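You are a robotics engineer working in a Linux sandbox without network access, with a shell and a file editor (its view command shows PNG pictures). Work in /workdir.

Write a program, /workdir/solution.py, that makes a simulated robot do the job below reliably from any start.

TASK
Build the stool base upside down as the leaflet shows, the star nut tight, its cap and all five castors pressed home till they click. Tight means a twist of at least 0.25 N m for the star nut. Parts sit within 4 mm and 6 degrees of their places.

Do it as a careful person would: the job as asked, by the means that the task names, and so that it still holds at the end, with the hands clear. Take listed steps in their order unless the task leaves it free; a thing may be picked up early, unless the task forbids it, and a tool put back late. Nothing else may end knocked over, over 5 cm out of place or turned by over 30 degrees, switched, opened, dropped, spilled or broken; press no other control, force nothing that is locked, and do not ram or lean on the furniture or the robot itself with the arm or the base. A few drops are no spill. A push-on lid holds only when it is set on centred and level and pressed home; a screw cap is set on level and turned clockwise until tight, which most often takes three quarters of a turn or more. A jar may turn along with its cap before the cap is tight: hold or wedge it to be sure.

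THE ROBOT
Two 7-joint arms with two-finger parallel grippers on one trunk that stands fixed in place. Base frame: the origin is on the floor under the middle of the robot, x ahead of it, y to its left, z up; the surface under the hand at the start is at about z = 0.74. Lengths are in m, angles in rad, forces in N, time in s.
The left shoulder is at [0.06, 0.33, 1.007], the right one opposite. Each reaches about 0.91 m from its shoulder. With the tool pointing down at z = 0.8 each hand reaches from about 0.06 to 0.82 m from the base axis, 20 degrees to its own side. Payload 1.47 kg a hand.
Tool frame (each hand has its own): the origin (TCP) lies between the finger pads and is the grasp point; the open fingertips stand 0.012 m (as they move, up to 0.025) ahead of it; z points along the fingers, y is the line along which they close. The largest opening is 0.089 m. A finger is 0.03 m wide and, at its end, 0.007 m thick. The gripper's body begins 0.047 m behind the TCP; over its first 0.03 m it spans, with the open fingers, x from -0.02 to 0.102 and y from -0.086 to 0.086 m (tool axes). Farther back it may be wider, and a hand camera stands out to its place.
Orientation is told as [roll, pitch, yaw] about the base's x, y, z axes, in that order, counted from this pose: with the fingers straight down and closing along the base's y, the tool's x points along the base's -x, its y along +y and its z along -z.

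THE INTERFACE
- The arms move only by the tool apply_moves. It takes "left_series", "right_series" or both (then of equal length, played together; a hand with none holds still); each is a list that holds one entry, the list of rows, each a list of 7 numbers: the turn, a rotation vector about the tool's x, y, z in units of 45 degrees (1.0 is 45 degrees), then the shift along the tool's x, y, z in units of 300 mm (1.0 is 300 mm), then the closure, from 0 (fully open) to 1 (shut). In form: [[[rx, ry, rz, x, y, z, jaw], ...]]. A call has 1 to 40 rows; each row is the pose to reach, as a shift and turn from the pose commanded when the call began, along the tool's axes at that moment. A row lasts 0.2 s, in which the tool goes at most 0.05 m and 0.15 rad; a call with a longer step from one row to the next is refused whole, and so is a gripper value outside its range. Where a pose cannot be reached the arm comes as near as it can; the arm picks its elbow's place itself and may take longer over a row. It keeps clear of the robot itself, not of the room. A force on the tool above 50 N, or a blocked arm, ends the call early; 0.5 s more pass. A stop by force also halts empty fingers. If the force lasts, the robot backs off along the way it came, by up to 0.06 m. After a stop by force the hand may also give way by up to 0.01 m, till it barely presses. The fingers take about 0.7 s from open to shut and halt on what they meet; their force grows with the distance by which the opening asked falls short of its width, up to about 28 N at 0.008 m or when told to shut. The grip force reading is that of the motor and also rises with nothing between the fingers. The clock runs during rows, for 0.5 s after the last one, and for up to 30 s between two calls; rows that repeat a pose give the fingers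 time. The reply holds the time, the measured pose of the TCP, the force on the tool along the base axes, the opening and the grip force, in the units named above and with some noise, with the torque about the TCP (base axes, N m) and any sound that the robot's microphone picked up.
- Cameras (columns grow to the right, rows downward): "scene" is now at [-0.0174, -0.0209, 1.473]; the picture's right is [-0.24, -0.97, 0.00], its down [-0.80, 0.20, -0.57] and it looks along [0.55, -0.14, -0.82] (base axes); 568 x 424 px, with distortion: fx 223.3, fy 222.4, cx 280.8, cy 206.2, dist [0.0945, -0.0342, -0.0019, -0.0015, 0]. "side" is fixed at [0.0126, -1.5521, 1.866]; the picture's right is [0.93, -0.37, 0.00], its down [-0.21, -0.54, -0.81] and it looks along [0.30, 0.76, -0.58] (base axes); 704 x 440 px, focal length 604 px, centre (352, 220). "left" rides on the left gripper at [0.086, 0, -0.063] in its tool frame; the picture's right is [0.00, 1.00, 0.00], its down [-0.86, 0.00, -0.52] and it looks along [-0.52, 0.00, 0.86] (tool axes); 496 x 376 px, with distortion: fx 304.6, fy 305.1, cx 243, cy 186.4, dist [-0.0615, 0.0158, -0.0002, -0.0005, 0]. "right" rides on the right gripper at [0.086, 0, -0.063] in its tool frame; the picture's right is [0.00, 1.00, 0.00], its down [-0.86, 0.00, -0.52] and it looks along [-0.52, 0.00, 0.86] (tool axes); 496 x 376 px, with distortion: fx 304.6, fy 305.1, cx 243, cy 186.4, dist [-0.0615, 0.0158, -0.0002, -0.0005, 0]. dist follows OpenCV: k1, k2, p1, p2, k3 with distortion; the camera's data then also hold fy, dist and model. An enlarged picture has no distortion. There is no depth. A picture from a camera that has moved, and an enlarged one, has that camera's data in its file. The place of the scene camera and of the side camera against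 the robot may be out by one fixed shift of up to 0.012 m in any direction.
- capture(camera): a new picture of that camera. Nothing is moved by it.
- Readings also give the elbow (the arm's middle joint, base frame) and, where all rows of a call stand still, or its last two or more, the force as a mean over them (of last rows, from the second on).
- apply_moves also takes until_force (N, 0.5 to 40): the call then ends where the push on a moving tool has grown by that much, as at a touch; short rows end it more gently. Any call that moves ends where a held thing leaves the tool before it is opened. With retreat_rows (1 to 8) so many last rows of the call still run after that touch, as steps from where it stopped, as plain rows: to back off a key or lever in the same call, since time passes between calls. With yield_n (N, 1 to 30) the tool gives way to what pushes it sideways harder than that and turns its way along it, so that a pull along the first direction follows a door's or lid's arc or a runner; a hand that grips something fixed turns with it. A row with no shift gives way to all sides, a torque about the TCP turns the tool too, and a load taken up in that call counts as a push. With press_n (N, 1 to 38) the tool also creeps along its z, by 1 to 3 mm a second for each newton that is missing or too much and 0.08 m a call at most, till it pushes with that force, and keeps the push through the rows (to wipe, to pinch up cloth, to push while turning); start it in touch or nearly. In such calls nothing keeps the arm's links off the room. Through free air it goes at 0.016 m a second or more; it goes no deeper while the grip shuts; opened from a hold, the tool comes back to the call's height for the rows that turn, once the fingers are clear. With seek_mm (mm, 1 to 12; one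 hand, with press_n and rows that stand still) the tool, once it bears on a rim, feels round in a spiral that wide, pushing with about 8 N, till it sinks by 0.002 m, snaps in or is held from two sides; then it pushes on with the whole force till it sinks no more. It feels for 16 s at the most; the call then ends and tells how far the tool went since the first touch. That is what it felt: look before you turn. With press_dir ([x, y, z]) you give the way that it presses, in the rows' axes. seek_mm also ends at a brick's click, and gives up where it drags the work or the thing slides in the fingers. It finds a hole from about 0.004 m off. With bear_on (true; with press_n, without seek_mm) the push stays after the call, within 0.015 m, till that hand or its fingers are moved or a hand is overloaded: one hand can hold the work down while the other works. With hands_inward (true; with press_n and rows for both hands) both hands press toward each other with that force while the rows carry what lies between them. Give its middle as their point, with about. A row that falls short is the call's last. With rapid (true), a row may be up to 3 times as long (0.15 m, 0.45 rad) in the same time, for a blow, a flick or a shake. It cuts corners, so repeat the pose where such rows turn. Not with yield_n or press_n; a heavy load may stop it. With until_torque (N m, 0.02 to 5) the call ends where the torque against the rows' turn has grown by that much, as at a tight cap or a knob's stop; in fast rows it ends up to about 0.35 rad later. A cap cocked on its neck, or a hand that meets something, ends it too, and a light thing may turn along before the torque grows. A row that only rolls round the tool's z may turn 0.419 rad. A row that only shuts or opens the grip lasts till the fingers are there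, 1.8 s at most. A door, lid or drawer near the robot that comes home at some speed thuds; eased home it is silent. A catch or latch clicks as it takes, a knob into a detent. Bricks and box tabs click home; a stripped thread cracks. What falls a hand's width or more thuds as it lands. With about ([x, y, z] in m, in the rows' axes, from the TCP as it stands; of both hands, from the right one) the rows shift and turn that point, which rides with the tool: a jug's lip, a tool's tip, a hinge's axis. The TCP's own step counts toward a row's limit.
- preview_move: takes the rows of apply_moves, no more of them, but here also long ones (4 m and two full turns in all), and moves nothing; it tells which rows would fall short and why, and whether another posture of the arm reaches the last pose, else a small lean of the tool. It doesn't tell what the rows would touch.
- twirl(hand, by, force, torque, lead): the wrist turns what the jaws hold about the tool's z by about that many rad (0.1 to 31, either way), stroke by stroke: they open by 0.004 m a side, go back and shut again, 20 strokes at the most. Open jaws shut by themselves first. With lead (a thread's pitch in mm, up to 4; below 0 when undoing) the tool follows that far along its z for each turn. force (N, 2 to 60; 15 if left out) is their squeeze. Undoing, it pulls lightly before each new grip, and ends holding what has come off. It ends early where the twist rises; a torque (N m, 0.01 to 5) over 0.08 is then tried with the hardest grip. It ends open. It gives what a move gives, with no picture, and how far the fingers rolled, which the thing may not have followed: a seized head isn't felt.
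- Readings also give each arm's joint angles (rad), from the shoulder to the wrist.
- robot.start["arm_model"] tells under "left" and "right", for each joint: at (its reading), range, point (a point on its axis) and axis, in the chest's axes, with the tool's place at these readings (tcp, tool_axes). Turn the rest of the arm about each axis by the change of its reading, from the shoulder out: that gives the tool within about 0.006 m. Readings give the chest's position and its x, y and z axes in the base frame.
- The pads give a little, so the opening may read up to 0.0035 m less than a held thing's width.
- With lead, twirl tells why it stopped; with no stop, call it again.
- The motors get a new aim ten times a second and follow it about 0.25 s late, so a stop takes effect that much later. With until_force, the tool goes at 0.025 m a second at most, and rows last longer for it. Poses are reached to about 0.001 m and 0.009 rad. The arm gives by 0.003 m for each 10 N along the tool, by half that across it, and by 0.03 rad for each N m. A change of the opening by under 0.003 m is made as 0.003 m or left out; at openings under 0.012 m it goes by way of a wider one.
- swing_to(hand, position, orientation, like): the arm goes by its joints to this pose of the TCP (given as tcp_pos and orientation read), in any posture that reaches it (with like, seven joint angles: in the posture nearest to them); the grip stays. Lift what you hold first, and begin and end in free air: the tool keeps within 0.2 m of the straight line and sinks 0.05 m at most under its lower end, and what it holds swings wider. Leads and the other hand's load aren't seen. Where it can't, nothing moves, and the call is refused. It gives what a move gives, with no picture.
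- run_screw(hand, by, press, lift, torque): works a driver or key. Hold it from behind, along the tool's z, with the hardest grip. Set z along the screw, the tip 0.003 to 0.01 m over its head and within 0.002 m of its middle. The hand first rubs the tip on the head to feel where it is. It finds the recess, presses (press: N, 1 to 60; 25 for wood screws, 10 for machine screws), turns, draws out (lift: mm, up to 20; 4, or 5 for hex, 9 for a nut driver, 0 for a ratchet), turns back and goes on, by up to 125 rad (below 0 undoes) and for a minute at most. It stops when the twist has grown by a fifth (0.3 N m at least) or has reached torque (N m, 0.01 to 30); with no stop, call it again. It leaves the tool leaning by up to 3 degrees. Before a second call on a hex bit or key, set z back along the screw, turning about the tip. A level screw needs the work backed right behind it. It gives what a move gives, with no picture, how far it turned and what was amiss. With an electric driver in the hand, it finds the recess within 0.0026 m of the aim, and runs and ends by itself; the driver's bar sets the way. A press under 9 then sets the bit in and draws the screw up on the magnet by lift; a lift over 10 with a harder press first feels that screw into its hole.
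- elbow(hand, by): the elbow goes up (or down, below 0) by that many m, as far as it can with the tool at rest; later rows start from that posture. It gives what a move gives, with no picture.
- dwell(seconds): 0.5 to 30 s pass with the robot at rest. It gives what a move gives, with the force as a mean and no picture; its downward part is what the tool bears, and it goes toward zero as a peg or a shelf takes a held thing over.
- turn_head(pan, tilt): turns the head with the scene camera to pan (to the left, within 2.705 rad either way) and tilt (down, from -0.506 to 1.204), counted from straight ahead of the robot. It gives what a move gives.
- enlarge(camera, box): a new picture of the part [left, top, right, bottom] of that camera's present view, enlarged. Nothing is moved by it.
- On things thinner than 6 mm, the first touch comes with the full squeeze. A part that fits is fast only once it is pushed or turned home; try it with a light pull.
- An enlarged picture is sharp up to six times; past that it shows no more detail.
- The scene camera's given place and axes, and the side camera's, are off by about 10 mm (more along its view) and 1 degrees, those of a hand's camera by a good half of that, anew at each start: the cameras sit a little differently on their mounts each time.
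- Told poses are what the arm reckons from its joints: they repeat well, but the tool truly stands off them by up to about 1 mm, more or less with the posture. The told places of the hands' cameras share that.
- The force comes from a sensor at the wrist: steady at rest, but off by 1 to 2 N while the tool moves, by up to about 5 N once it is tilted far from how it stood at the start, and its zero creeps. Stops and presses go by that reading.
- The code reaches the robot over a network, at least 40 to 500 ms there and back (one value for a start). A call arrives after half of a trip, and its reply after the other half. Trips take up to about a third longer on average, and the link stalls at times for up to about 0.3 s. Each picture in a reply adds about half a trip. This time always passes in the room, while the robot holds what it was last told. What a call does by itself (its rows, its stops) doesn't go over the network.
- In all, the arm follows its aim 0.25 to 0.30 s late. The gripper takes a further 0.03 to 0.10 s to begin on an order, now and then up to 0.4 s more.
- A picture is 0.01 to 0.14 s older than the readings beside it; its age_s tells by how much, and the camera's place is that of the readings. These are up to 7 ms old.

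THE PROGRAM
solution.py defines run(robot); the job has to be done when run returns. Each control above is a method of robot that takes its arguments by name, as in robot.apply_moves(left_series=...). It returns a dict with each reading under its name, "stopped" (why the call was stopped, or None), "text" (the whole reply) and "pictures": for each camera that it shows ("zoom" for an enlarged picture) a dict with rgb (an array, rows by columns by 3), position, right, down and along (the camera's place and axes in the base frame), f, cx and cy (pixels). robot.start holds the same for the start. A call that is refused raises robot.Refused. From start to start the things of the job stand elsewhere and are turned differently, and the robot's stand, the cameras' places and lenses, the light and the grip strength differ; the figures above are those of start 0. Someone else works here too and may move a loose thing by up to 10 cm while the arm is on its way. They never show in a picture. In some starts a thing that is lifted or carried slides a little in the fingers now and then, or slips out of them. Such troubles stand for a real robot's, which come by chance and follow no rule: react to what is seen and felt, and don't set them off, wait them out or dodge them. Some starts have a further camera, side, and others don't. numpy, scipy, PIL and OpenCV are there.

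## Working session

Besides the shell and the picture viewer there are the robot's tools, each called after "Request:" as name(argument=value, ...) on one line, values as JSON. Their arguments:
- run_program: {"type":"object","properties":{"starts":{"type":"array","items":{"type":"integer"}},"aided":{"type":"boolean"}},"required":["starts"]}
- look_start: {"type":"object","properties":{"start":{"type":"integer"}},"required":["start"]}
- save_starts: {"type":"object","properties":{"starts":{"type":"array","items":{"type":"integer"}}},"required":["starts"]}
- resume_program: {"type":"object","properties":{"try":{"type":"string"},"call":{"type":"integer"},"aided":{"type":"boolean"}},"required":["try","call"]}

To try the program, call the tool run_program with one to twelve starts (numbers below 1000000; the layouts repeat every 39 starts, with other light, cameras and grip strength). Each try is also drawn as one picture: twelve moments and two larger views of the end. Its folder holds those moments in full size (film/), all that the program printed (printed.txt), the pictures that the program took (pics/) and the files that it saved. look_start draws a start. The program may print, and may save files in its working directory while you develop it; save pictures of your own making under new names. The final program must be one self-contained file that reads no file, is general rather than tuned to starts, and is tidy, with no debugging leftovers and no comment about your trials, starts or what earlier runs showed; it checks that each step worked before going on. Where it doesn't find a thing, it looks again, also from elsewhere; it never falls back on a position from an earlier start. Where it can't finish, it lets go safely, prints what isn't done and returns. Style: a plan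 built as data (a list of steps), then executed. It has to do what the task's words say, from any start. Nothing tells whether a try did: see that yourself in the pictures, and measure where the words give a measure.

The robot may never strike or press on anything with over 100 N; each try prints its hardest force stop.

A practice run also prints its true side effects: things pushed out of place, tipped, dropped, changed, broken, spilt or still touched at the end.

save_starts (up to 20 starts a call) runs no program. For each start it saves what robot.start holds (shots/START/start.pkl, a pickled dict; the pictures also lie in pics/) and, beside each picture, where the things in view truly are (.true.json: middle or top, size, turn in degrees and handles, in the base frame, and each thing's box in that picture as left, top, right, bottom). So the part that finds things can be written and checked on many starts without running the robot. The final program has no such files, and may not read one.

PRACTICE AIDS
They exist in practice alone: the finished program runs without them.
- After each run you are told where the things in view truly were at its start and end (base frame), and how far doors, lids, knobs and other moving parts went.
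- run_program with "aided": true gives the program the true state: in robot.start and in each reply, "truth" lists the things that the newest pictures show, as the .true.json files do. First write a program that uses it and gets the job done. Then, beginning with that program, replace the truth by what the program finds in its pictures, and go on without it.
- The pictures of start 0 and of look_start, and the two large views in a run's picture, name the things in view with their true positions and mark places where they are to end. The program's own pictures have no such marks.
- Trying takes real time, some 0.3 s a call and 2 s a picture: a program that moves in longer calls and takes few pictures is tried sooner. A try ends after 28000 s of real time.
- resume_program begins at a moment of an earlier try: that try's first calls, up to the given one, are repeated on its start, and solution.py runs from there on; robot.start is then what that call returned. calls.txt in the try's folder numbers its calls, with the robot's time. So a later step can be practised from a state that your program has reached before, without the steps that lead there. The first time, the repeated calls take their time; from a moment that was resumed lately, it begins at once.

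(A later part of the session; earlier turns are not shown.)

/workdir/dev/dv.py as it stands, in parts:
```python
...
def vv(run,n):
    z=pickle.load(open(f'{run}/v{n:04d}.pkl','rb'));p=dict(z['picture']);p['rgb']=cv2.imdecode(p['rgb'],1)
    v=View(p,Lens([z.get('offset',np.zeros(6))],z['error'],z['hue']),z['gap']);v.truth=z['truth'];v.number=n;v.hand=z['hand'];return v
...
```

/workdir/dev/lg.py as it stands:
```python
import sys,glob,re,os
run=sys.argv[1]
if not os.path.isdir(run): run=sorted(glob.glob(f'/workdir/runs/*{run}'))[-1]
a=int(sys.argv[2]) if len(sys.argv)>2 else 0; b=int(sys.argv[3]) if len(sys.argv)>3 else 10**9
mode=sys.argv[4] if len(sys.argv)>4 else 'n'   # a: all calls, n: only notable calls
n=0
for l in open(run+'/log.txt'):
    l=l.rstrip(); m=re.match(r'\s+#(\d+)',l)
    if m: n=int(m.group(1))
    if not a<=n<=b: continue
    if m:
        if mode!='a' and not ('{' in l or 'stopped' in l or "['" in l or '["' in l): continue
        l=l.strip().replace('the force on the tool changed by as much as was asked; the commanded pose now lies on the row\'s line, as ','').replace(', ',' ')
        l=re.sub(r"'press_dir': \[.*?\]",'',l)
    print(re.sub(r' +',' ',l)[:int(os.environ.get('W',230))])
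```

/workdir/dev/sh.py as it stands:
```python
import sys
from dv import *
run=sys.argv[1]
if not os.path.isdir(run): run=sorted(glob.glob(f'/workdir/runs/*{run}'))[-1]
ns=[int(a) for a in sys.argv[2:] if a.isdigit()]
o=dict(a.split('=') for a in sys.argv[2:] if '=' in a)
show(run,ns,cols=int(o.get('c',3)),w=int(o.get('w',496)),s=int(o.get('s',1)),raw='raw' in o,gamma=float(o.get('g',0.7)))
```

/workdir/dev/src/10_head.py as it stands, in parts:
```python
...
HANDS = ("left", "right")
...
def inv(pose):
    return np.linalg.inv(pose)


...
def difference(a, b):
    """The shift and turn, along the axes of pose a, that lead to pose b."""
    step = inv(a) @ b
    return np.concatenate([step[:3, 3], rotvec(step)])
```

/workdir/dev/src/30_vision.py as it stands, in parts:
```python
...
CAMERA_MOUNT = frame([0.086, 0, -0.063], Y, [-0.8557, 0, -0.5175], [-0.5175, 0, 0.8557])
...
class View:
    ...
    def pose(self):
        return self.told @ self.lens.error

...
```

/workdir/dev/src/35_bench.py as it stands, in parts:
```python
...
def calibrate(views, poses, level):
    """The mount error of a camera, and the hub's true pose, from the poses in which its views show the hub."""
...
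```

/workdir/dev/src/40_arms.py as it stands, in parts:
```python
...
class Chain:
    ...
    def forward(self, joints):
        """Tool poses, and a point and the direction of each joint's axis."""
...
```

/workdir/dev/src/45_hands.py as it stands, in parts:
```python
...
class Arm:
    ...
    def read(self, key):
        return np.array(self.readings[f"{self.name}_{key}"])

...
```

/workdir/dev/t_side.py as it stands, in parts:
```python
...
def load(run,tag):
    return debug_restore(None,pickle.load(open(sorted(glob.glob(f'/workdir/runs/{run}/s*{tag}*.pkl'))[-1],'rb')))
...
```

View /workdir/dev/m.png

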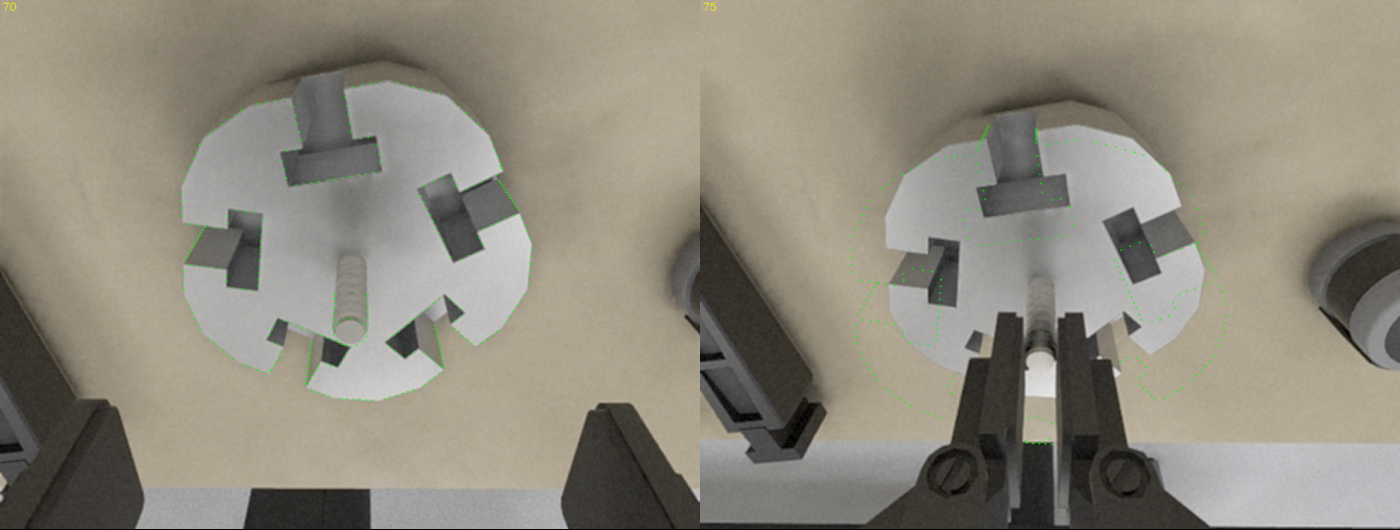

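```bash
cd /workdir/dev; W=170 python3 lg.py 021_start163 24 41 a; cat > t_a.py <<'E'
from t_side import *
run='/workdir/runs/021_start163'
fs=sorted(glob.glob(run+'/f*_cal.pkl'))
ns=[int(f[-12:-8]) for f in fs]
for lo,hi in ((0,41),):
  for hand in HANDS:
    views=[];poses=[]
    for f,n in zip(fs,ns):
        if lo<=n<=hi:
            v=vv(run,n)
            if v.hand==hand: views.append(v);poses.append(pickle.load(open(f,'rb'))['bodies'][0][1])
    err,hub,m=calibrate(views,poses,0.74)
    for v,p,k in zip(views,poses,m):
        q=v.told@err@inv(v.pose)@p
        print(hand,v.number,v.pose[:3,3],v.pose[:3,2],difference(hub,q)*1000, (q[:3,3]-hub[:3,3])*1000,round(k,1))
E
python3 t_a.py; cat src/30_vision.py
```

```text
#24 look r [ 0.6 -0.5 0.5 0.5 -0.5 0.6]
#25 t=39.7 r swing [0.5146 -0.0914 0.9044] F [0.1 -0.1 0.0] M [0.01 0.02 -0.01] gap 0.0888 0.1
#26 look r [0.5 0.3 0.4 1.6 0. 1.4]
#27 t=44.9 r swing [0.5629 -0.1364 0.8946] F [0.1 -0.2 0.1] M [0.02 0.01 -0.01] gap 0.0888 0
#28 look r [-0.2 0. 0.4 0.5 0.8 1.2]
calibration right [ 5.5 -5.2 9.3 3.5 -1.2 4.1] [ 0.5442 -0.0963 0.7398] [0.2 0.2 0.5 0.4 0.2 0.3 0.6] [0.77 0.76 0.83 0.84 0.84 0.8 0.87]
#29 t=49.9 r swing [0.2805 -0.5595 1.0597] F [0.3 -0.2 0.0] M [0.02 0.05 0.0] gap 0.0888 0.2
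#30 t=52.2 l swing [0.5238 -0.0619 0.8893] F [0.2 -0.1 0.0] M [-0.01 0.03 -0.01] gap 0.0888 0.1
#31 look l [-0.1 -0.4 -0. -0.6 2.2 -0.6]
#32 t=56.2 l swing [0.5087 -0.1164 0.8892] F [0.4 0.0 0.2] M [-0.01 0.06 0.02] gap 0.0888 0
#33 look l [ 0.6 0.2 0.2 1.2 -0.4 -0.6]
#34 t=61.4 l swing [0.5508 -0.0922 0.8964] F [0.3 0.1 -0.1] M [-0.02 0.06 0.0] gap 0.0888 0
#35 look l [-0.8 0. -0.3 0.7 -0.3 -0.1]
#36 t=67.6 l swing [0.518 -0.0509 0.8847] F [0.2 0.0 0.1] M [-0.01 0.03 -0.01] gap 0.0888 0
#37 look l [-0.5 0.9 -0.2 0.6 -1.3 1.2]
#38 t=70.4 l swing [0.5898 -0.07 0.8844] F [0.2 0.0 0.2] M [0.0 0.03 -0.01] gap 0.0888 0.1
#39 look l [ 0.4 0.3 -0.4 0.9 -1.8 0.7]
calibration left [ 0.8 0.7 -2.5 -11. 11.7 -0.6] [ 0.5438 -0.098 0.7402] [0.8 1.5 1.1 0.7 2. 2.3 2.3] [0.79 0.76 0.81 0.82 0.8 0.87 0.88]
TROUBLE find the parts the views of the hub disagree
#40 t=74.0 l apply [0.5896 -0.0702 0.9443] F [0.0 -0.2 0.0] M [0.02 0.0 -0.01] gap 0.0888 0
#41 t=77.1 l swing [0.2794 0.5597 1.0604] F [0.4 -0.2 0.2] M [0.03 0.07 0.03] gap 0.0888 0.1
left 3 [0.422 0.12  1.161] [-0.002 -0.001 -1.   ] [-0.379 -0.885 -0.404  2.256 10.707 -0.094] [ 0.767 -0.582 -0.404] 0.8
left 5 [0.702 0.121 1.161] [-0.004 -0.002 -1.   ] [-2.213  2.084 -2.237  3.25  14.69  -0.224] [-2.559 -1.641 -2.237] 1.5
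left 31 [ 0.545 -0.098  0.988] [-0.     0.004 -1.   ] [-0.324  0.721 -0.138  9.33  -6.548 -1.357] [-0.778 -0.14  -0.138] 1.1
left 33 [ 0.545 -0.095  0.988] [-0.002 -0.005 -1.   ] [-0.594 -0.39   0.734 -2.701 10.184 -1.008] [ 0.234 -0.671  0.734] 0.7
left 35 [ 0.493 -0.125  0.98 ] [ 0.243  0.134 -0.961] [  1.6    -0.979  -0.232  -4.545 -14.476   3.611] [ 1.338  1.315 -0.232] 2.0
left 37 [0.469 0.036 0.923] [ 0.36  -0.626 -0.692] [ -1.403   0.062  -0.089 -13.636   1.255   0.929] [-0.401 -1.346 -0.089] 2.3
left 39 [ 0.677 -0.02   0.924] [-0.624 -0.358 -0.694] [ 1.213  0.507 -0.531  2.995  1.811  4.315] [-0.197  1.3   -0.531] 2.3
right 16 [ 0.7  -0.18  1.16] [-0.007 -0.002 -1.   ] [ 0.184  0.236 -0.639 -3.28  -1.94   0.458] [-0.187  0.234 -0.639] 0.2
right 18 [ 0.421 -0.179  1.16 ] [-0.003 -0.004 -1.   ] [ 0.064  0.012  0.509 -2.896 -6.563 -0.042] [0.004 0.065 0.509] 0.2
right 20 [ 0.538 -0.091  0.997] [-0.002 -0.003 -1.   ] [-0.236 -0.23  -0.207 -3.283 -0.956 -0.528] [ 0.168 -0.283 -0.207] 0.5
right 22 [ 0.536 -0.091  0.998] [ 0.002  0.001 -1.   ] [ 0.138  0.196  0.009 -0.959 -1.579  0.002] [-0.158  0.181  0.009] 0.4
right 24 [ 0.537 -0.09   0.998] [ 0.004 -0.003 -1.   ] [ 0.243 -0.036  0.084 -1.768 -3.331 -0.035] [0.092 0.228 0.084] 0.2
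right 26 [ 0.428 -0.091  0.967] [ 0.52  -0.003 -0.854] [-0.21  -0.025  0.105 -2.423  0.865 -0.123] [-0.025 -0.21   0.105] 0.3
right 28 [ 0.612 -0.222  0.933] [-0.358  0.625 -0.693] [ 0.267 -0.279 -0.02  -1.898  0.091 -0.356] [ 0.334  0.194 -0.02 ] 0.6
# --------------------------------------------------------------------------------------------- vision

CAMERA_MOUNT = frame([0.086, 0, -0.063], Y, [-0.8557, 0, -0.5175], [-0.5175, 0, 0.8557])
RESTING = np.array([30 * MM, 30 * MM, 0.4 * MM, 0.05 * DEG, 0.05 * DEG, 20 * DEG])
LEVEL = np.array([30 * MM, 30 * MM, 20 * MM, 0.6 * DEG, 0.6 * DEG, 20 * DEG])
LOOSE = np.array([30 * MM, 30 * MM, 10 * MM, 20 * DEG, 20 * DEG, 20 * DEG])
SIZE_DOUBT = 0.2 * MM       # how far a model's outline may be off, so that its size tells little of its distance
AIM_DOUBT = 0.6 * MM        # how far the pictures from different postures may be off against each other


@dataclass
class Lens:
    """What is learnt about one camera."""
    offsets: list = field(default_factory=list)                     # from CAMERA_MOUNT to where it is told to sit
    error: np.ndarray = field(default_factory=lambda: np.eye(4))    # from there to where it truly sits
    bench_hue: np.ndarray = None

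    @property
    def mount(self):
        return nudged(CAMERA_MOUNT, np.mean(self.offsets, 0))


def camera_pose(picture):
    pose = frame(picture["position"], picture["right"], picture["down"], picture["along"])
    pose[:3, :3] = Rotation.from_matrix(pose[:3, :3]).as_matrix()
    return pose


class View:
    """One undistorted picture of a hand's camera."""

    def __init__(self, picture, lens, gap):
        self.rgb, self.lens = picture["rgb"], lens
        self.focal, self.centre = picture["f"], np.array([picture["cx"], picture["cy"]])
        self.size = np.array(self.rgb.shape[1::-1])
        self.told = camera_pose(picture)
        self.tool = self.told @ inv(lens.mount)
        self.fingers = (Shape(finger_solids(gap)), self.tool)
        self.slopes = self.gradients(0.9)

    @property
    def pose(self):
        return self.told @ self.lens.error

    def gradients(self, blur):
        smooth = cv2.GaussianBlur(self.rgb.astype(np.float32), (0, 0), blur)
        return [cv2.Sobel(smooth, -1, dx, 1 - dx, scale=1 / 8) for dx in (1, 0)]

    def project(self, points):
        local = carry(inv(self.pose), points)
        return self.centre + self.focal * local[..., :2] / np.maximum(local[..., 2:], 1e-3)

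    def shows(self, pixels, border=0):
        return ((pixels >= border) & (pixels <= self.size - 1 - border)).all(-1)

    def on_plane(self, pixels, height):
        """Where the rays through pixels meet a level plane."""
        rays = np.insert((pixels - self.centre) / self.focal, 2, 1, -1) @ self.pose[:3, :3].T
        return self.pose[:3, 3] + rays * (height - self.pose[2, 3]) / np.minimum(rays[..., 2:], -1e-3)

    def pixel_size(self, point):
        return length(point - self.pose[:3, 3]) / self.focal

    def covered(self, bodies, grow=0):
        """The pixels that these bodies cover."""
        mask = np.zeros(self.rgb.shape[:2], np.uint8)
        for shape, pose in bodies:
            for solid in shape.solids:
                if (carry(inv(self.pose) @ pose, solid)[:, 2] > 0).any():
                    pixels = np.clip(self.project(carry(pose, solid)), -20000, 20000)
                    cv2.fillConvexPoly(mask, cv2.convexHull(pixels.round().astype(np.int32)), 1)
        return grown(mask, grow) > 0

    def hue(self):
        """Red and blue against green, as logarithms, and the brightness."""
        smooth = cv2.GaussianBlur(self.rgb.astype(np.float32), (0, 0), 1.1) + 4
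        return np.log(smooth[..., ::2] / smooth[..., 1:2]), smooth.mean(2)

    @cached_property
    def colours(self):
        """Masks of what the pixels look like, judged against the bench top."""
        hue, light = self.hue()
        red, blue = (hue - self.lens.bench_hue).transpose(2, 0, 1)
        like_bench = (np.abs(red) < 0.07) & (np.abs(blue + 0.02) < 0.095)
        light = light / np.percentile(light[like_bench] if like_bench.mean() > 0.02 else light, 65)
        dark = (light < 0.38) | ((light < 0.6) & (blue > 0.09))
        dark &= (red < 0.3) & (blue > -0.4)
        return {"bench": like_bench & ~dark, "dark": dark, "grey": (blue > 0.075) & (red < 0.1) | dark,
                "red": (red > 0.5) & (blue > -0.25), "yellow": (blue < -0.45 - 0.8 * np.maximum(red - 0.1, 0)) & (red < 0.4),
                "wood": (red > 0.1) & (red < 0.45) & (blue < -0.05) & (blue > -0.55) & ~dark}


def grown(image, cells):
    disc = cv2.getStructuringElement(cv2.MORPH_ELLIPSE, (2 * int(cells) + 1,) * 2)
    return cv2.dilate(image, disc)


def sampled(image, pixels):
    """An image at an array of pixel positions (rows by columns by 2)."""
    return cv2.remap(image, pixels.astype(np.float32), None, cv2.INTER_LINEAR)


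def visible_edges(view, bodies, others=()):
    """The edge points of the bodies that the view shows: base-frame points, pixels and normals in the picture."""
    eye = view.pose[:3, 3]
    parts = [(pose, *shape.outline(carry(inv(pose), eye))) for shape, pose in bodies]
    points = np.vstack([carry(pose, p) for pose, p, _ in parts])
    directions = np.vstack([d @ pose[:3, :3].T for pose, _, d in parts])
    pixels = view.project(points)
    along = view.project(points + 1e-4 * directions) - pixels
    keep = view.shows(pixels, 3) & (length(along) > 0.25e-4 / view.pixel_size(points))
    blockers = [(body, 0.45 * MM) for body in bodies] + [(body, -1 * MM) for body in [view.fingers, *others]]
    for (shape, pose), shrink in blockers:
        rays = unit(eye - points)
        near = keep & (length(np.cross(carry(pose, shape.middle) - points, rays)) < shape.radius + 2 * MM)
        free = shape.entry(carry(inv(pose), points[near]), rays[near] @ pose[:3, :3], shrink)
        keep[near] = free > length(eye - points[near])
    return points[keep], pixels[keep], unit(along[keep])[:, ::-1] * [1, -1]


def nearest_edges(view, pixels, normals, reach):
    """For each pixel, the offset along its normal to the likeliest edge in the picture, and that edge's weight."""
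    steps = np.arange(-np.ceil(reach) - 1, np.ceil(reach) + 2)
    tangents = normals[:, ::-1] * [1, -1]
    line = pixels[:, None] + normals[:, None] * steps[:, None]
    gx, gy = (sum(sampled(g, line + k * tangents[:, None]) for k in (-2, 0, 2)) / 3 for g in view.slopes)
    across, along = (length(gx * v[:, :1, None] + gy * v[:, 1:, None]) for v in (normals, tangents))
    before, middle, after = across[:, :-2], across[:, 1:-1], across[:, 2:]
    clean = np.maximum(middle - 1.5 * along[:, 1:-1] - 0.4, 0)
    weight = clean / (clean + 2) * ((middle >= before) & (middle > after))
    best = np.arange(len(pixels)), (weight * np.exp(-0.5 * (steps[1:-1] / reach) ** 2)).argmax(1)
    fraction = 0.5 * (before - after)[best] / np.minimum((before - 2 * middle + after)[best], -1e-6)
    return steps[1:-1][best[1]] + np.clip(fraction, -0.5, 0.5), weight[best]


def fit(members, pose, views, freedom, others=(), reaches=(4, 3, 2, 1.5, 1, 0.7), axes=np.eye(3)):
    """Moves a pose till the edges of its members (shape, place in that pose) lie on those of the pictures.

    freedom tells how far the pose may be off, as shifts and turns along the given axes; reaches, in mm, tell
    how far edges are sought in each round.  Returns the pose and the share of the edges that then agree.
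    """
    bulk = max(members, key=lambda member: member[0].radius)
    spread = np.concatenate([freedom, [SIZE_DOUBT / bulk[0].radius], np.full(2 * len(views), AIM_DOUBT)])
    moved, agreement = np.zeros(len(spread)), 0.0
    for reach in reaches:
        parts = []
        for k, view in enumerate(views):
            points, pixels, normals = visible_edges(view, [(s, pose @ place) for s, place in members], others)
            if len(points) < 8:
                continue
            size, aim = view.pixel_size(pose[:3, 3]), slice(7 + 2 * k, 9 + 2 * k)
            offsets, strength = nearest_edges(view, pixels + moved[aim] / size, normals, max(1.5, reach * MM / size))
            local = carry(inv(view.pose), points)
            slope = np.column_stack([normals, -(normals * local[:, :2]).sum(1) / local[:, 2]])
            slope = slope * size * view.focal / local[:, 2:] @ view.pose[:3, :3].T
            slopes = np.zeros((len(points), len(spread)))
            slopes[:, :6] = np.hstack([slope @ axes, np.cross(points - pose[:3, 3], slope) @ axes])
            slopes[:, 6] = (slope * (points - carry(pose @ bulk[1], bulk[0].middle))).sum(1)
            slopes[:, aim] = normals * (len(views) > 1)
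            parts.append((slopes, offsets * size, strength, *np.outer([size, min(1, 60 / len(points))], np.ones(len(points)))))
        if not parts:
            return pose, 0.0
        slopes, misses, strength, sizes, shares = (np.concatenate(part) for part in zip(*parts))
        noise, scales = 0.15 * MM + 0.4 * sizes, np.maximum(0.3 * reach * MM, 0.5 * sizes)
        step = np.zeros(len(spread))
        for widen in (4, 2, 1, 1, 1):
            trust = strength * shares / noise ** 2 / (1 + ((misses - slopes @ step) / (widen * scales)) ** 2)
            step = np.linalg.solve(slopes.T * trust @ slopes + np.diag(spread ** -2.0),
                                   slopes.T @ (trust * misses) - moved / spread ** 2)
        moved += step
        moved[6:] = 0, *np.clip(moved[7:], -2.5 * AIM_DOUBT, 2.5 * AIM_DOUBT)
        pose = shift(*axes @ step[:3]) @ turned_at(pose, turn(axes @ step[3:6]), pose[:3, 3])
        agreement = np.mean(np.sqrt(strength) * np.exp(-0.5 * ((misses - slopes @ step) / (1.4 * noise)) ** 2))
    return pose, agreement


def alone(shape):
    return [(shape, np.eye(4))]


def slide(members, guesses, view, radius, others=()):
    """Slides each guessed pose about in a level plane, up to a radius; returns them, the best match first."""
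    middle = np.mean([guess[:3, 3] for guess in guesses], 0)
    zoom = min(1.0, view.pixel_size(middle) / (0.9 * MM))
    gx, gy = (cv2.resize(g, None, fx=zoom, fy=zoom) / zoom ** 0.5 for g in view.gradients(0.8 / zoom))
    span = int(radius * zoom / view.pixel_size(middle)) + 1
    maps = []
    for angle in np.arange(12) * 15 * DEG:
        across, along = (length(gx * np.cos(a) + gy * np.sin(a)) for a in (angle, angle + np.pi / 2))
        clean = np.maximum(across - 1.5 * along - 0.5, 0).astype(np.float32)
        maps.append(np.pad(cv2.GaussianBlur(clean / (clean + 4), (0, 0), 0.7), span + 1))
    windows = np.lib.stride_tricks.sliding_window_view(np.array(maps), (2 * span + 1,) * 2, (1, 2))
    found = []
    for guess in guesses:
        _, pixels, normals = visible_edges(view, [(shape, guess @ place) for shape, place in members], others)
        if len(pixels) < 8:
            continue
        every = slice(None, None, len(pixels) // 150 + 1)
        columns, rows = ((pixels[every] + 0.5) * zoom + 0.5).round().astype(int).T
        bins = np.round(heading(normals[every].T) / (15 * DEG)).astype(int) % 12
        scores = windows[bins, rows, columns].mean(0)
        offset = (np.array(np.unravel_index(scores.argmax(), scores.shape))[::-1] - span) / zoom
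        centre = carry(guess, members[0][0].middle)
        found.append(((scores.max() - 0.1) * len(pixels) ** 0.4, shift(*view.on_plane(view.project(centre) + offset, centre[2]) - centre) @ guess))
    return [pose for _, pose in sorted(found, key=lambda item: -item[0])]


def best_of(fits, members, views, others=()):
    """Of several fits (pose, agreement), the one that explains the most edges."""
    def merit(pose, agreement):
        bodies = [(shape, pose @ place) for shape, place in members]
        return (agreement - 0.3) * sum(len(visible_edges(view, bodies, others)[0]) for view in views) ** 0.6

    return max(fits, key=lambda item: merit(*item))


def buried(shape, pose, others):
    """Whether a good part of a body would lie inside others."""
    points = carry(pose, np.vstack([shape.edges[:, :3], shape.barrels[:, :3]]))
    inside = [other.entry(carry(inv(place), points), Z[None], 2.5 * MM) < 0 for other, place in others
              if apart(place, pose) < shape.radius + 2 * other.radius]
    return bool(inside) and np.any(inside, 0).mean() > 0.04


def locate(members, guesses, views, radius, freedom, others=(), keep=4):
    """The best fit, and its agreement, from guesses that are slid about in the first view."""
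    ranked = slide(members, guesses, views[0], radius, others)
    starts = list(itertools.islice((pose for pose in ranked if not buried(members[0][0], pose, others)), keep))
    fits = [fit(members, pose, views, freedom, others) for pose in starts or ranked[:keep]]
    return best_of(fits, members, views, others) if fits else (guesses[0], 0.0)
```

```bash
cd /workdir/runs; for s in 169 170 176; do echo == $s; grep -B7 "TROUBLE.*\(out of reach\|no free\)" 021_start$s/log.txt | sed 's/  */ /g; s/, / /g; s/F \[.*gap/gap/' | cut -c1-260 | head -42; done
```

```text
== 169
refused 1 [ 1.417 0.782 -0.22 1.288 -0.635 1.55 2.157] [ 1.5025 0.7763 -0.2086 1.311 -0.6785 1.59 2.2127]
 #545 t=1222.5 l swing [0.3664 -0.1603 0.9025] gap 0.089 0 
refused 0 [ 1.461 0.777 -0.216 1.302 -0.654 1.566 2.187] [ 1.5025 0.7763 -0.2086 1.311 -0.6785 1.59 2.2127]
 #546 t=1223.7 l apply [0.3669 -0.1603 0.9538] gap 0.089 0 
 #547 t=1224.8 l swing [0.3469 -0.1667 0.9539] gap 0.089 0.1 
 #548 t=1227.1 l apply [0.3468 -0.1664 0.8951] gap 0.089 0.1 ['left hand out of reach approached as far as the arm can: row 3 (row 3: the arm would meet the other arm; short by 0.029 m and 0.0 rad)']
 #549 t=1228.0 l apply [0.3466 -0.1666 0.8956] gap 0.089 0 ['left hand out of reach approached as far as the arm can: row 1 (row 1: the arm would meet the other arm; short by 0.029 m and 0.0 rad)']
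TROUBLE press the five castors home the left hand did not get where it was sent (out of reach) 
== 170
 #584 t=1275.1 r apply [0.7607 -0.0119 0.8339] gap 0.0499 27.6 
 #585 look r [ 0.7 -0.1 -0.5 -1.2 1.7 0.7]
load [-0. -0. 0. 0. -0. 0.] 0.5051 0.4851
leg [-0.13 0.08 -0.19 0.01 -0.01 0.02] [0.5962]
line up [0.24 0.25 5.85] [-0.06 -0.09 0. ]
 #586 t=1277.5 r apply [0.7613 -0.0119 0.8327] gap 0.0499 27.4 
 #587 t=1278.9 r apply [0.7615 -0.0119 0.8328] gap 0.0499 28.1 
TROUBLE press the five castors home the right hand did not get where it was sent (out of reach) 
== 176
 #655 t=1445.9 l swing [0.4403 -0.349 1.2278] gap 0.0888 0.2 
refused 3 [ 1.059 0.442 0.089 1.365 0.883 0.03 -1.164] [ 1.4324 1.0602 0.261 0.8094 1.9097 -1.3293 -1.3993]
 #656 t=1447.5 l swing [0.4251 -0.3551 1.1447] gap 0.0888 0 
refused 2 [ 1.239 0.752 0.187 1.084 1.398 -0.649 -1.288] [ 1.4324 1.0602 0.261 0.8094 1.9097 -1.3293 -1.3993]
refused 1 [ 1.239 0.752 0.187 1.084 1.398 -0.649 -1.288] [ 1.3357 0.9061 0.224 0.9467 1.6539 -0.9891 -1.3436]
 #657 t=1448.6 l swing [0.4072 -0.3399 1.0995] gap 0.0888 0 
refused 0 [ 1.288 0.827 0.206 1.019 1.522 -0.819 -1.309] [ 1.3357 0.9061 0.224 0.9467 1.6539 -0.9891 -1.3436]
TROUBLE press the five castors home no free way for the left hand 
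--
refused 2 [ 1.148 0.986 0.201 1.159 1.56 -0.813 -1.234] [ 1.2201 1.0155 0.2132 1.0934 1.6395 -0.9295 -1.2439]
 #690 t=1517.2 l swing [0.4628 -0.2727 0.9135] gap 0.0888 0 
refused 1 [ 1.182 0.998 0.213 1.136 1.587 -0.873 -1.227] [ 1.2201 1.0155 0.2132 1.0934 1.6395 -0.9295 -1.2439]
 #691 t=1518.1 l swing [0.4525 -0.2738 0.9137] gap 0.0888 0.1 
refused 0 [ 1.194 1.012 0.225 1.103 1.614 -0.909 -1.248] [ 1.2201 1.0155 0.2132 1.0934 1.6395 -0.9295 -1.2439]
 #692 t=1519.0 l apply [0.4522 -0.2736 0.9239] gap 0.0888 0 ['left hand out of reach approached as far as the arm can: row 1 (row 1: the arm would meet the other arm; short by 0.01 m and 0.0 rad)']
 #693 t=1519.8 l apply [0.4521 -0.2737 0.924] gap 0.0888 0.2 ['left hand out of reach approached as far as the arm can: row 1 (row 1: the arm would meet the other arm; short by 0.016 m and 0.0 rad)']
TROUBLE press the five castors home the left hand did not get where it was sent (out of reach) 
--
 #789 t=1750.3 l swing [0.4418 -0.3485 1.2287] gap 0.0888 0.1 
refused 3 [ 1.028 0.443 0.129 1.367 0.873 0.017 -1.166] [ 1.4329 1.0632 0.2617 0.8035 1.9096 -1.3312 -1.4015]
 #790 t=1751.9 l swing [0.4286 -0.3529 1.1443] gap 0.0888 0 
refused 2 [ 1.232 0.752 0.19 1.091 1.381 -0.656 -1.269] [ 1.4329 1.0632 0.2617 0.8035 1.9096 -1.3312 -1.4015]
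refused 1 [ 1.232 0.752 0.19 1.091 1.381 -0.656 -1.269] [ 1.3325 0.9076 0.2258 0.9472 1.6453 -0.9936 -1.3353]
 #791 t=1753.2 l swing [0.4112 -0.3382 1.099] gap 0.0888 0 
refused 0 [ 1.279 0.824 0.209 1.035 1.501 -0.82 -1.285] [ 1.3325 0.9076 0.2258 0.9472 1.6453 -0.9936 -1.3353]
TROUBLE press the five castors home no free way for the left hand 
--
refused 2 [ 1.161 0.991 0.187 1.154 1.574 -0.808 -1.243] [ 1.2299 1.02 0.2029 1.0881 1.65 -0.9262 -1.2512]
 #823 t=1822.4 l swing [0.4603 -0.2742 0.9105] gap 0.0888 0 
refused 1 [ 1.19 1.007 0.204 1.117 1.613 -0.871 -1.255] [ 1.2299 1.02 0.2029 1.0881 1.65 -0.9262 -1.2512]
 #824 t=1823.3 l swing [0.4506 -0.2752 0.9109] gap 0.0888 0.2 
refused 0 [ 1.206 1.018 0.211 1.096 1.627 -0.902 -1.258] [ 1.2299 1.02 0.2029 1.0881 1.65 -0.9262 -1.2512]
 #825 t=1824.2 l apply [0.4501 -0.2754 0.915] gap 0.0888 0 ['left hand out of reach approached as far as the arm can: row 1 (row 1: the arm would meet the other arm; short by 0.018 m and 0.0 rad)']
 #826 t=1825.0 l apply [0.4501 -0.2755 0.9152] gap 0.0888 0 ['left hand out of reach approached as far as the arm can: row 1 (row 1: the arm would meet the other arm; short by 0.02 m and 0.0 rad)']
TROUBLE press the five castors home the left hand did not get where it was sent (out of reach) 
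--
refused 2 [ 1.154 0.988 0.192 1.152 1.585 -0.806 -1.251] [ 1.2246 1.0174 0.2066 1.0873 1.6583 -0.9245 -1.257 ]
 #860 t=1892.2 l swing [0.4622 -0.2733 0.9107] gap 0.0888 0.1 
refused 1 [ 1.183 1.009 0.211 1.107 1.623 -0.871 -1.265] [ 1.2246 1.0174 0.2066 1.0873 1.6583 -0.9245 -1.257 ]
 #861 t=1893.1 l swing [0.4518 -0.2741 0.9106] gap 0.0888 0.1 
refused 0 [ 1.201 1.019 0.218 1.087 1.635 -0.904 -1.265] [ 1.2246 1.0174 0.2066 1.0873 1.6583 -0.9245 -1.257 ]
 #862 t=1894.0 l apply [0.452 -0.2737 0.9187] gap 0.0888 0.1 ['left hand out of reach approached as far as the arm can: row 1 (row 1: the arm would meet the other arm; short by 0.014 m and 0.0 rad)']
```

```bash
cd /workdir/dev; cat > t_a.py <<'E'
from t_side import *
job=load('021_start169','end')
L,R=job.arms
print('rest R',R.read('joint angles'));print(R.chain.forward(R.read('joint angles')[None])[1][0], R.read('elbow'))
print('rest L',L.read('joint angles'))
for q in ([1.461,0.777,-0.216,1.302,-0.654,1.566,2.187],[1.288,0.827,0.206,1.019,1.522,-0.819,-1.309],[1.194,1.012,0.225,1.103,1.614,-0.909,-1.248]):
    P,pts,_=L.chain.forward(np.array([q]));print(pts[0],P[0,:3,3],P[0,:3,2],(P[0]@CAMERA_MOUNT)[:3,3])
print(L.chain.low,L.chain.high)
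E
python3 t_a.py; W=200 python3 lg.py 021_start169 536 548 a | cut -c1-150;  W=200 python3 lg.py 021_start170 578 590 a
```

```text
rest R [0.312 0.805 0.042 1.353 0.942 1.025 0.904]
[[ 0.06  -0.33   1.007]
 [ 0.06  -0.33   1.007]
 [ 0.261 -0.265  1.21 ]
 [ 0.295 -0.252  1.172]
 [ 0.603 -0.139  1.047]
 [ 0.603 -0.139  1.047]
 [ 0.667 -0.076  0.963]] [ 0.295 -0.252  1.172]
rest L [-0.635 -0.836 -0.22   2.536  0.007  1.121 -0.517]
[[ 0.06   0.33   1.007]
 [ 0.06   0.33   1.007]
 [ 0.082  0.126  1.216]
 [ 0.098  0.09   1.18 ]
 [ 0.2   -0.232  1.086]
 [ 0.2   -0.232  1.086]
 [ 0.279 -0.242  0.992]] [ 0.367 -0.161  0.902] [ 0.584  0.546 -0.601] [ 0.368 -0.16   1.009]
[[ 0.06   0.33   1.007]
 [ 0.06   0.33   1.007]
 [ 0.12   0.123  1.205]
 [ 0.119  0.086  1.167]
 [ 0.167 -0.261  1.153]
 [ 0.167 -0.261  1.153]
 [ 0.289 -0.256  1.137]] [ 0.407 -0.34   1.1  ] [ 0.787 -0.563 -0.252] [ 0.382 -0.307  1.198]
[[ 0.06   0.33   1.007]
 [ 0.06   0.33   1.007]
 [ 0.151  0.099  1.162]
 [ 0.15   0.069  1.119]
 [ 0.215 -0.259  1.014]
 [ 0.215 -0.259  1.014]
 [ 0.331 -0.226  0.986]] [ 0.453 -0.273  0.913] [ 0.816 -0.316 -0.484] [ 0.441 -0.266  1.019]
[-3.054 -2.025 -3.054 -0.052 -3.054 -1.658 -3.054] [3.054 2.059 3.054 3.159 3.054 3.107 3.054]
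#536 look l [ 0.2 0.6 -0.3 -0.9 1.7 -4.3]
examine castor [ 0.3531 -0.1611 0.7636] 90 0.6856
 leaning [ 0.3533 -0.1615 0.7646] 90 0.7053 0.001356
plan castor [ 0.3531 -0.1611 0.7636] 6.509
#537 t=1212.5 l apply [0.3924 -0.1606 0.8995] F [0.1 0.1 -0.6] M [0.0 0.03 0.0] gap 0.089 0.1
#538 t=1214.5 l swing [0.6555 0.0294 0.9036] F [-0.3 -0.3 -0.1] M [0.06 -0.07 -0.02] gap 0.089 0.1
#539 t=1215.8 l apply [0.654 0.0302 0.8565] F [-0.4 0.2 -0.2] M [0.0 -0.06 -0.02] gap 0.089 0
#540 look l [-0.7 -0.3 0.5 -3.3 4.4 -3.3]
leg [ 2.87 -8.3 0.07 0.13 -0.05 -43.2 ] [0.2162 0.7677]
pick castor left cost 6.509 lean 55 54.6 slope 0.0001677 open 0.065 [-0.006 -0. 0.0145]
#541 t=1217.3 l apply [0.6535 0.0306 0.9033] F [0.1 0.3 -1.0] M [0.03 -0.02 0.0] gap 0.089 0
refused 4 [ 0.791 0.808 -0.25 1.147 -0.379 1.272 1.787] [ 1.5025 0.7763 -0.2086 1.311 -0.6785 1.59 2.2127]
#542 t=1218.7 l swing [0.5071 -0.0933 0.8948] F [-1.1 0.0 -0.3] M [0.02 -0.13 -0.07] gap 0.089 0.1
refused 3 [ 1.152 0.796 -0.237 1.227 -0.524 1.431 1.995] [ 1.5025 0.7763 -0.2086 1.311 -0.6785 1.59 2.2127]
#543 t=1220.0 l swing [0.4276 -0.1359 0.8976] F [-0.4 0.0 0.5] M [-0.02 0.0 -0.01] gap 0.089 0.1
refused 2 [ 1.33 0.785 -0.227 1.271 -0.599 1.508 2.103] [ 1.5025 0.7763 -0.2086 1.311 -0.6785 1.59 2.2127]
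#544 t=1221.2 l swing [0.3872 -0.1528 0.9002] F [-0.7 0.1 -0.1] M [0.01 -0.08 -0.06] gap 0.089 0
refused 1 [ 1.417 0.782 -0.22 1.288 -0.635 1.55 2.157] [ 1.5025 0.7763 -0.2086 1.311 -0.6785 1.59 2.2127]
#545 t=1222.5 l swing [0.3664 -0.1603 0.9025] F [-0.8 0.4 -0.4] M [0.01 -0.11 -0.1] gap 0.089 0
refused 0 [ 1.461 0.777 -0.216 1.302 -0.654 1.566 2.187] [ 1.5025 0.7763 -0.2086 1.311 -0.6785 1.59 2.2127]
#546 t=1223.7 l apply [0.3669 -0.1603 0.9538] F [-1.1 -0.1 -0.5] M [0.06 -0.16 -0.07] gap 0.089 0
#547 t=1224.8 l swing [0.3469 -0.1667 0.9539] F [-0.7 0.2 -0.5] M [0.04 -0.1 -0.06] gap 0.089 0.1
#548 t=1227.1 l apply [0.3468 -0.1664 0.8951] F [-0.9 -0.2 -0.4] M [0.07 -0.12 -0.05] gap 0.089 0.1 ['left hand out of reach approached as far as the 
#578 look r [-0.2 -0.1 0.1 -0.1 1. 4.3]
load [ -3.33 0.89 1.26 -23.27 -266.62 -70.3 ] 0.4622 0.1021
#579 t=1264.2 r apply [0.5129 -0.6179 0.8027] F [0.5 -0.3 -0.5] M [0.02 0.08 -0.01] gap 0.0499 27.6
carry 0.06 0
#580 t=1265.5 r apply [0.5127 -0.6178 0.836] F [0.5 -0.2 -0.6] M [0.01 0.08 -0.02] gap 0.0499 27.5
#581 t=1271.3 r swing [0.7607 -0.0128 0.8562] F [0.9 -0.9 -1.3] M [0.12 0.12 0.08] gap 0.0499 27.7
#582 t=1272.4 r apply [0.7599 -0.0126 0.8469] F [0.6 -0.7 -1.0] M [0.07 0.09 0.05] gap 0.0499 27.7
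#583 look r [ 0.6 0.2 -0.4 -1.8 -0.4 2.3]
load [ -0.54 -0.21 0.28 -7.59 -24.74 12.59] 0.5253 0.4414
leg [ 0.35 -0.21 -0.29 0.01 0. 0. ] [0.6098]
line up [-0.59 1.58 12.3 ] [ 1.48 0.79 -0. ]
#584 t=1275.1 r apply [0.7607 -0.0119 0.8339] F [0.5 -0.6 -0.7] M [0.04 0.09 0.04] gap 0.0499 27.6
#585 look r [ 0.7 -0.1 -0.5 -1.2 1.7 0.7]
load [-0. -0. 0. 0. -0. 0.] 0.5051 0.4851
leg [-0.13 0.08 -0.19 0.01 -0.01 0.02] [0.5962]
line up [0.24 0.25 5.85] [-0.06 -0.09 0. ]
#586 t=1277.5 r apply [0.7613 -0.0119 0.8327] F [0.1 -0.6 2.9] M [0.1 0.04 0.05] gap 0.0499 27.4
#587 t=1278.9 r apply [0.7615 -0.0119 0.8328] F [0.0 -0.2 7.1] M [0.18 -0.06 0.07] gap 0.0499 28.1
TROUBLE press the five castors home the right hand did not get where it was sent (out of reach)
#588 t=1281.1 r apply [0.7599 -0.0131 0.8838] F [0.4 -0.3 -0.8] M [0.02 0.08 0.02] gap 0.0499 27.4
carry 0.145 0
#589 t=1282.8 r apply [0.7599 -0.0142 0.9401] F [1.2 -0.8 -1.5] M [0.1 0.17 0.08] gap 0.0499 27.6
refused 4 [ 0.353 0.927 -0.047 0.867 0.454 1.058 2.164] [ 1.2655 1.0209 -0.3902 1.0415 -0.9259 0.7792 1.7717]
#590 t=1284.7 r swing [0.6905 0.1105 0.8875] F [0.6 -0.6 -1.3] M [0.04 0.06 0.03] gap 0.0499 27.5
```

```bash
cd /workdir/dev; W=170 python3 lg.py 021_start170 560 578 a | grep -v "swing\|apply"; python3 sh.py 021_start170 573 578 583 585 c=4 s=2; cp m.png m1.png; grep -B14 "TROUBLE.*not seen in its" ../runs/021_start182/log.txt | sed 's/  */ /g; s/, / /g; s/.press_dir[^]]*]//' | cut -c1-200;  grep -B9 "TROUBLE.*not in the fin" ../runs/021_start176/log.txt | sed 's/  */ /g; s/, / /g' | cut -c1-160
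```

```text
#561 look r [ 0.7 -1. 0.2 -2.3 5.4 -0.4]
#565 look r [ 0.5 0.4 0.5 -0.6 1. -1.5]
examine castor [ 0.4823 -0.65 0.7635] 90 0.7529
 leaning [ 0.4819 -0.65 0.7644] 90 0.7717 0.001084
plan castor [ 0.4823 -0.65 0.7635] 3.282
#569 look r [-0.3 0.4 -0.5 7.1 -2.1 0.4]
leg [ 3.06 -0.2 0.07 0. -0.05 -9.04] [0.7865 0.7865]
pick castor right cost 3.282 lean 45 44.99 slope 0.0001261 open 0.065 [-0. 0. 0.0055]
#573 look r [ 0.2 0.5 0.6 -5.2 4. -0.1]
hover [-0.25 -0.09 0.29 -0.1 1.49 0.07] 0.7277
#578 look r [-0.2 -0.1 0.1 -0.1 1. 4.3]
load [ -3.33 0.89 1.26 -23.27 -266.62 -70.3 ] 0.4622 0.1021
load [ 0. 0. -0. 0. 0. 0.] 0.7989 0.7789
leg [ 0.14 -0.11 -0.17 -0.01 0.01 -0.02] [0.4314]
line up [-0.18 0.33 0.5 ] [-0.04 0.03 -0. ]
 #529 t=1179.7 l apply {'until_force': 4} [0.6759 -0.2119 0.8104] F [0.0 -4.1 -1.0] M [0.25 -0.22 0.27] gap 0.0508 26.7 stopped in row 14 (left hand): the force on the tool changed by as much as was a
short [ 0.4432 -2.1361 1.7863]
 #530 t=1181.5 l apply {'press_n': 18 } [0.6805 -0.2138 0.8093] F [-6.7 3.6 14.4] M [0.36 -0.11 0.17] gap 0.0504 26 
short 0.0007977
 #531 t=1183.3 l apply {'press_n': 28 } [0.6852 -0.2162 0.808] F [-9.2 5.1 24.2] M [0.3 -0.39 0.44] gap 0.0504 26.2 ['heard: snap']
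short -0.000237
 #532 t=1185.1 l apply {'press_n': 2 } [0.681 -0.2152 0.8083] F [3.3 -6.3 3.5] M [0.12 -0.74 0.08] gap 0.0504 25.7 
 #533 t=1186.9 l apply [0.679 -0.2125 0.8006] F [-0.3 -2.7 -1.9] M [0.26 -0.24 0.27] gap 0.0591 0.1 
 #534 t=1188.3 l apply [0.6793 -0.2122 0.8504] F [-0.1 -2.6 -3.0] M [0.25 -0.32 0.26] gap 0.0591 0 
 #535 look l [ 0.3 1.1 -0. -1.1 -0.9 0.2]
seat castor [ 4.5 -4.1 0.58] 0.1446 0.5893
TROUBLE press the five castors home the castor is not seen in its place 
 #55 t=146.3 l apply [0.5474 -0.0886 0.8279] F [0.1 0.0 -0.3] M [0.02 0.02 0.0] gap 0.0888 0.1 
 #56 look l [-0.7 0.2 -0.7 2.9 -2.1 0.1]
hover [-0.73 -0.2 1.63 0.08 4.29 0. ] 0.7269
 #57 t=147.9 l apply [0.5474 -0.0901 0.8197] F [0.6 -0.1 0.1] M [0.03 0.08 -0.01] gap 0.0648 0 
 #58 t=150.7 l apply {'until_force': 6} [0.5477 -0.0902 0.7696] F [0.5 -0.3 0.1] M [0.06 0.07 0.01] gap 0.0648 0.1 
 #59 t=152.1 l apply [0.5477 -0.0901 0.7698] F [0.4 -0.4 0.1] M [0.07 0.07 0.0] gap 0.0507 28 
 #60 t=154.4 l apply [0.5482 -0.0908 0.8051] F [0.0 -0.3 1.6] M [0.08 0.08 -0.01] gap 0.05 27.5 
 #61 look l [-0.8 0.4 -0.4 2. -1.1 -0.3]
load [ 3.14 1.24 5.7 7.78 -280.17 -61.84] 0.1809 0.1226
TROUBLE set the hub where the base has room the castor is not in the fingers as it was taken 
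```

View /workdir/dev/m1.png

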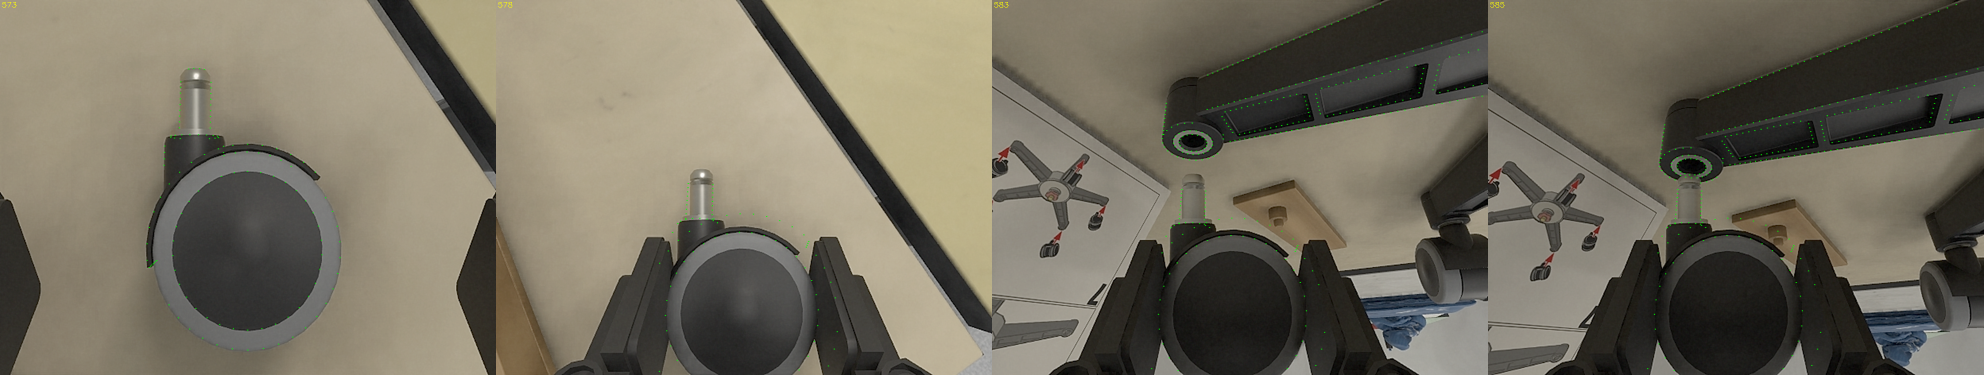

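```bash
cd /workdir/dev; W=150 python3 lg.py 021_start182 535 575 | grep -v "^found\|^#" | head -20; grep -h "^seat castor" ../runs/02[01]*/log.txt | python3 -c "
import sys,re
import numpy as np
v=[]
for l in sys.stdin:
    m=re.findall(r'\[(.*?)\]',l);x=np.array(m[0].split(),float);v.append((round(float(np.hypot(*x[:2])),1),float(x[2]),float(l.split()[-1])))
print(sorted(v)[::-1][:24],len(v))"; ls ../runs/021_start170/s*end*; ls ../runs/021_start170/f*exam* | tail -2
```

```text
seat castor [ 4.5 -4.1 0.58] 0.1446 0.5893
TROUBLE press the five castors home the castor is not seen in its place
resurvey [ 3.7 -3. -0.1 0.1 -0. 1.9] 0.2758 [ 7.4 -3.5 -0.1 0. -0.1 24. ] 0.4458
seat castor [-6.96 -3.1 2.88] 0.1237 0.4746
examine castor [0.4588 0.5876 0.7633] 90 0.1622
 leaning [0.4606 0.5942 0.7879] 27 0.2711 0.06344
STATE 567 press_the_five_c real 2390
plan castor [ 0.884 -0.3464 0.7633] None
examine castor [ 0.8819 -0.3475 0.7632] 90 0.7229
 leaning [ 0.8821 -0.3474 0.7637] 90 0.7334 0.0007148
plan castor [ 0.8819 -0.3475 0.7632] None
aside castor [ 0.8819 -0.3475 0.7632] -> [ 0.542 -0.55 0.7701] 90
plan castor [ 0.542 -0.55 0.7631] 3.234
pick castor right cost 0.5452 lean 30 104.5 slope -2.657e-05 open 0.065 [-0. 0. 0.0055]
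[(8.2, 9.1, 0.1538), (7.6, 2.88, 0.4746), (6.2, 4.89, 0.1396), (6.1, 0.58, 0.5893), (5.2, 0.33, 0.7396), (5.1, -0.28, 0.6787), (5.0, 0.03, 0.6028), (4.8, 0.35, 0.6318), (4.6, -0.15, 0.6373), (4.4, 0.78, 0.724), (4.3, 0.31, 0.6852), (4.3, -0.0, 0.6546), (4.0, -0.31, 0.6474), (3.9, 0.74, 0.6527), (3.9, 0.37, 0.7404), (3.9, -0.4, 0.6143), (3.5, 3.69, 0.1803), (3.4, 0.58, 0.6695), (3.3, 0.41, 0.6397), (3.3, 0.27, 0.5947), (3.3, 0.22, 0.6052), (3.1, -0.02, 0.6611), (2.9, 6.14, 0.1544), (2.9, 1.27, 0.6857)] 114
../runs/021_start170/s0806_end.pkl
../runs/021_start170/f0803_exam.pkl
../runs/021_start170/f0806_exam.pkl
```

```bash
cd /workdir/dev; n=$(ls ../runs/021_start170/f*exam* | tail -2 | sed 's/.*f0*\([0-9]*\)_exam.*/\1/' | tr '\n' ' '); python3 sh.py 021_start170 $n c=2 w=600 s=2
```

```text
(no output)
```

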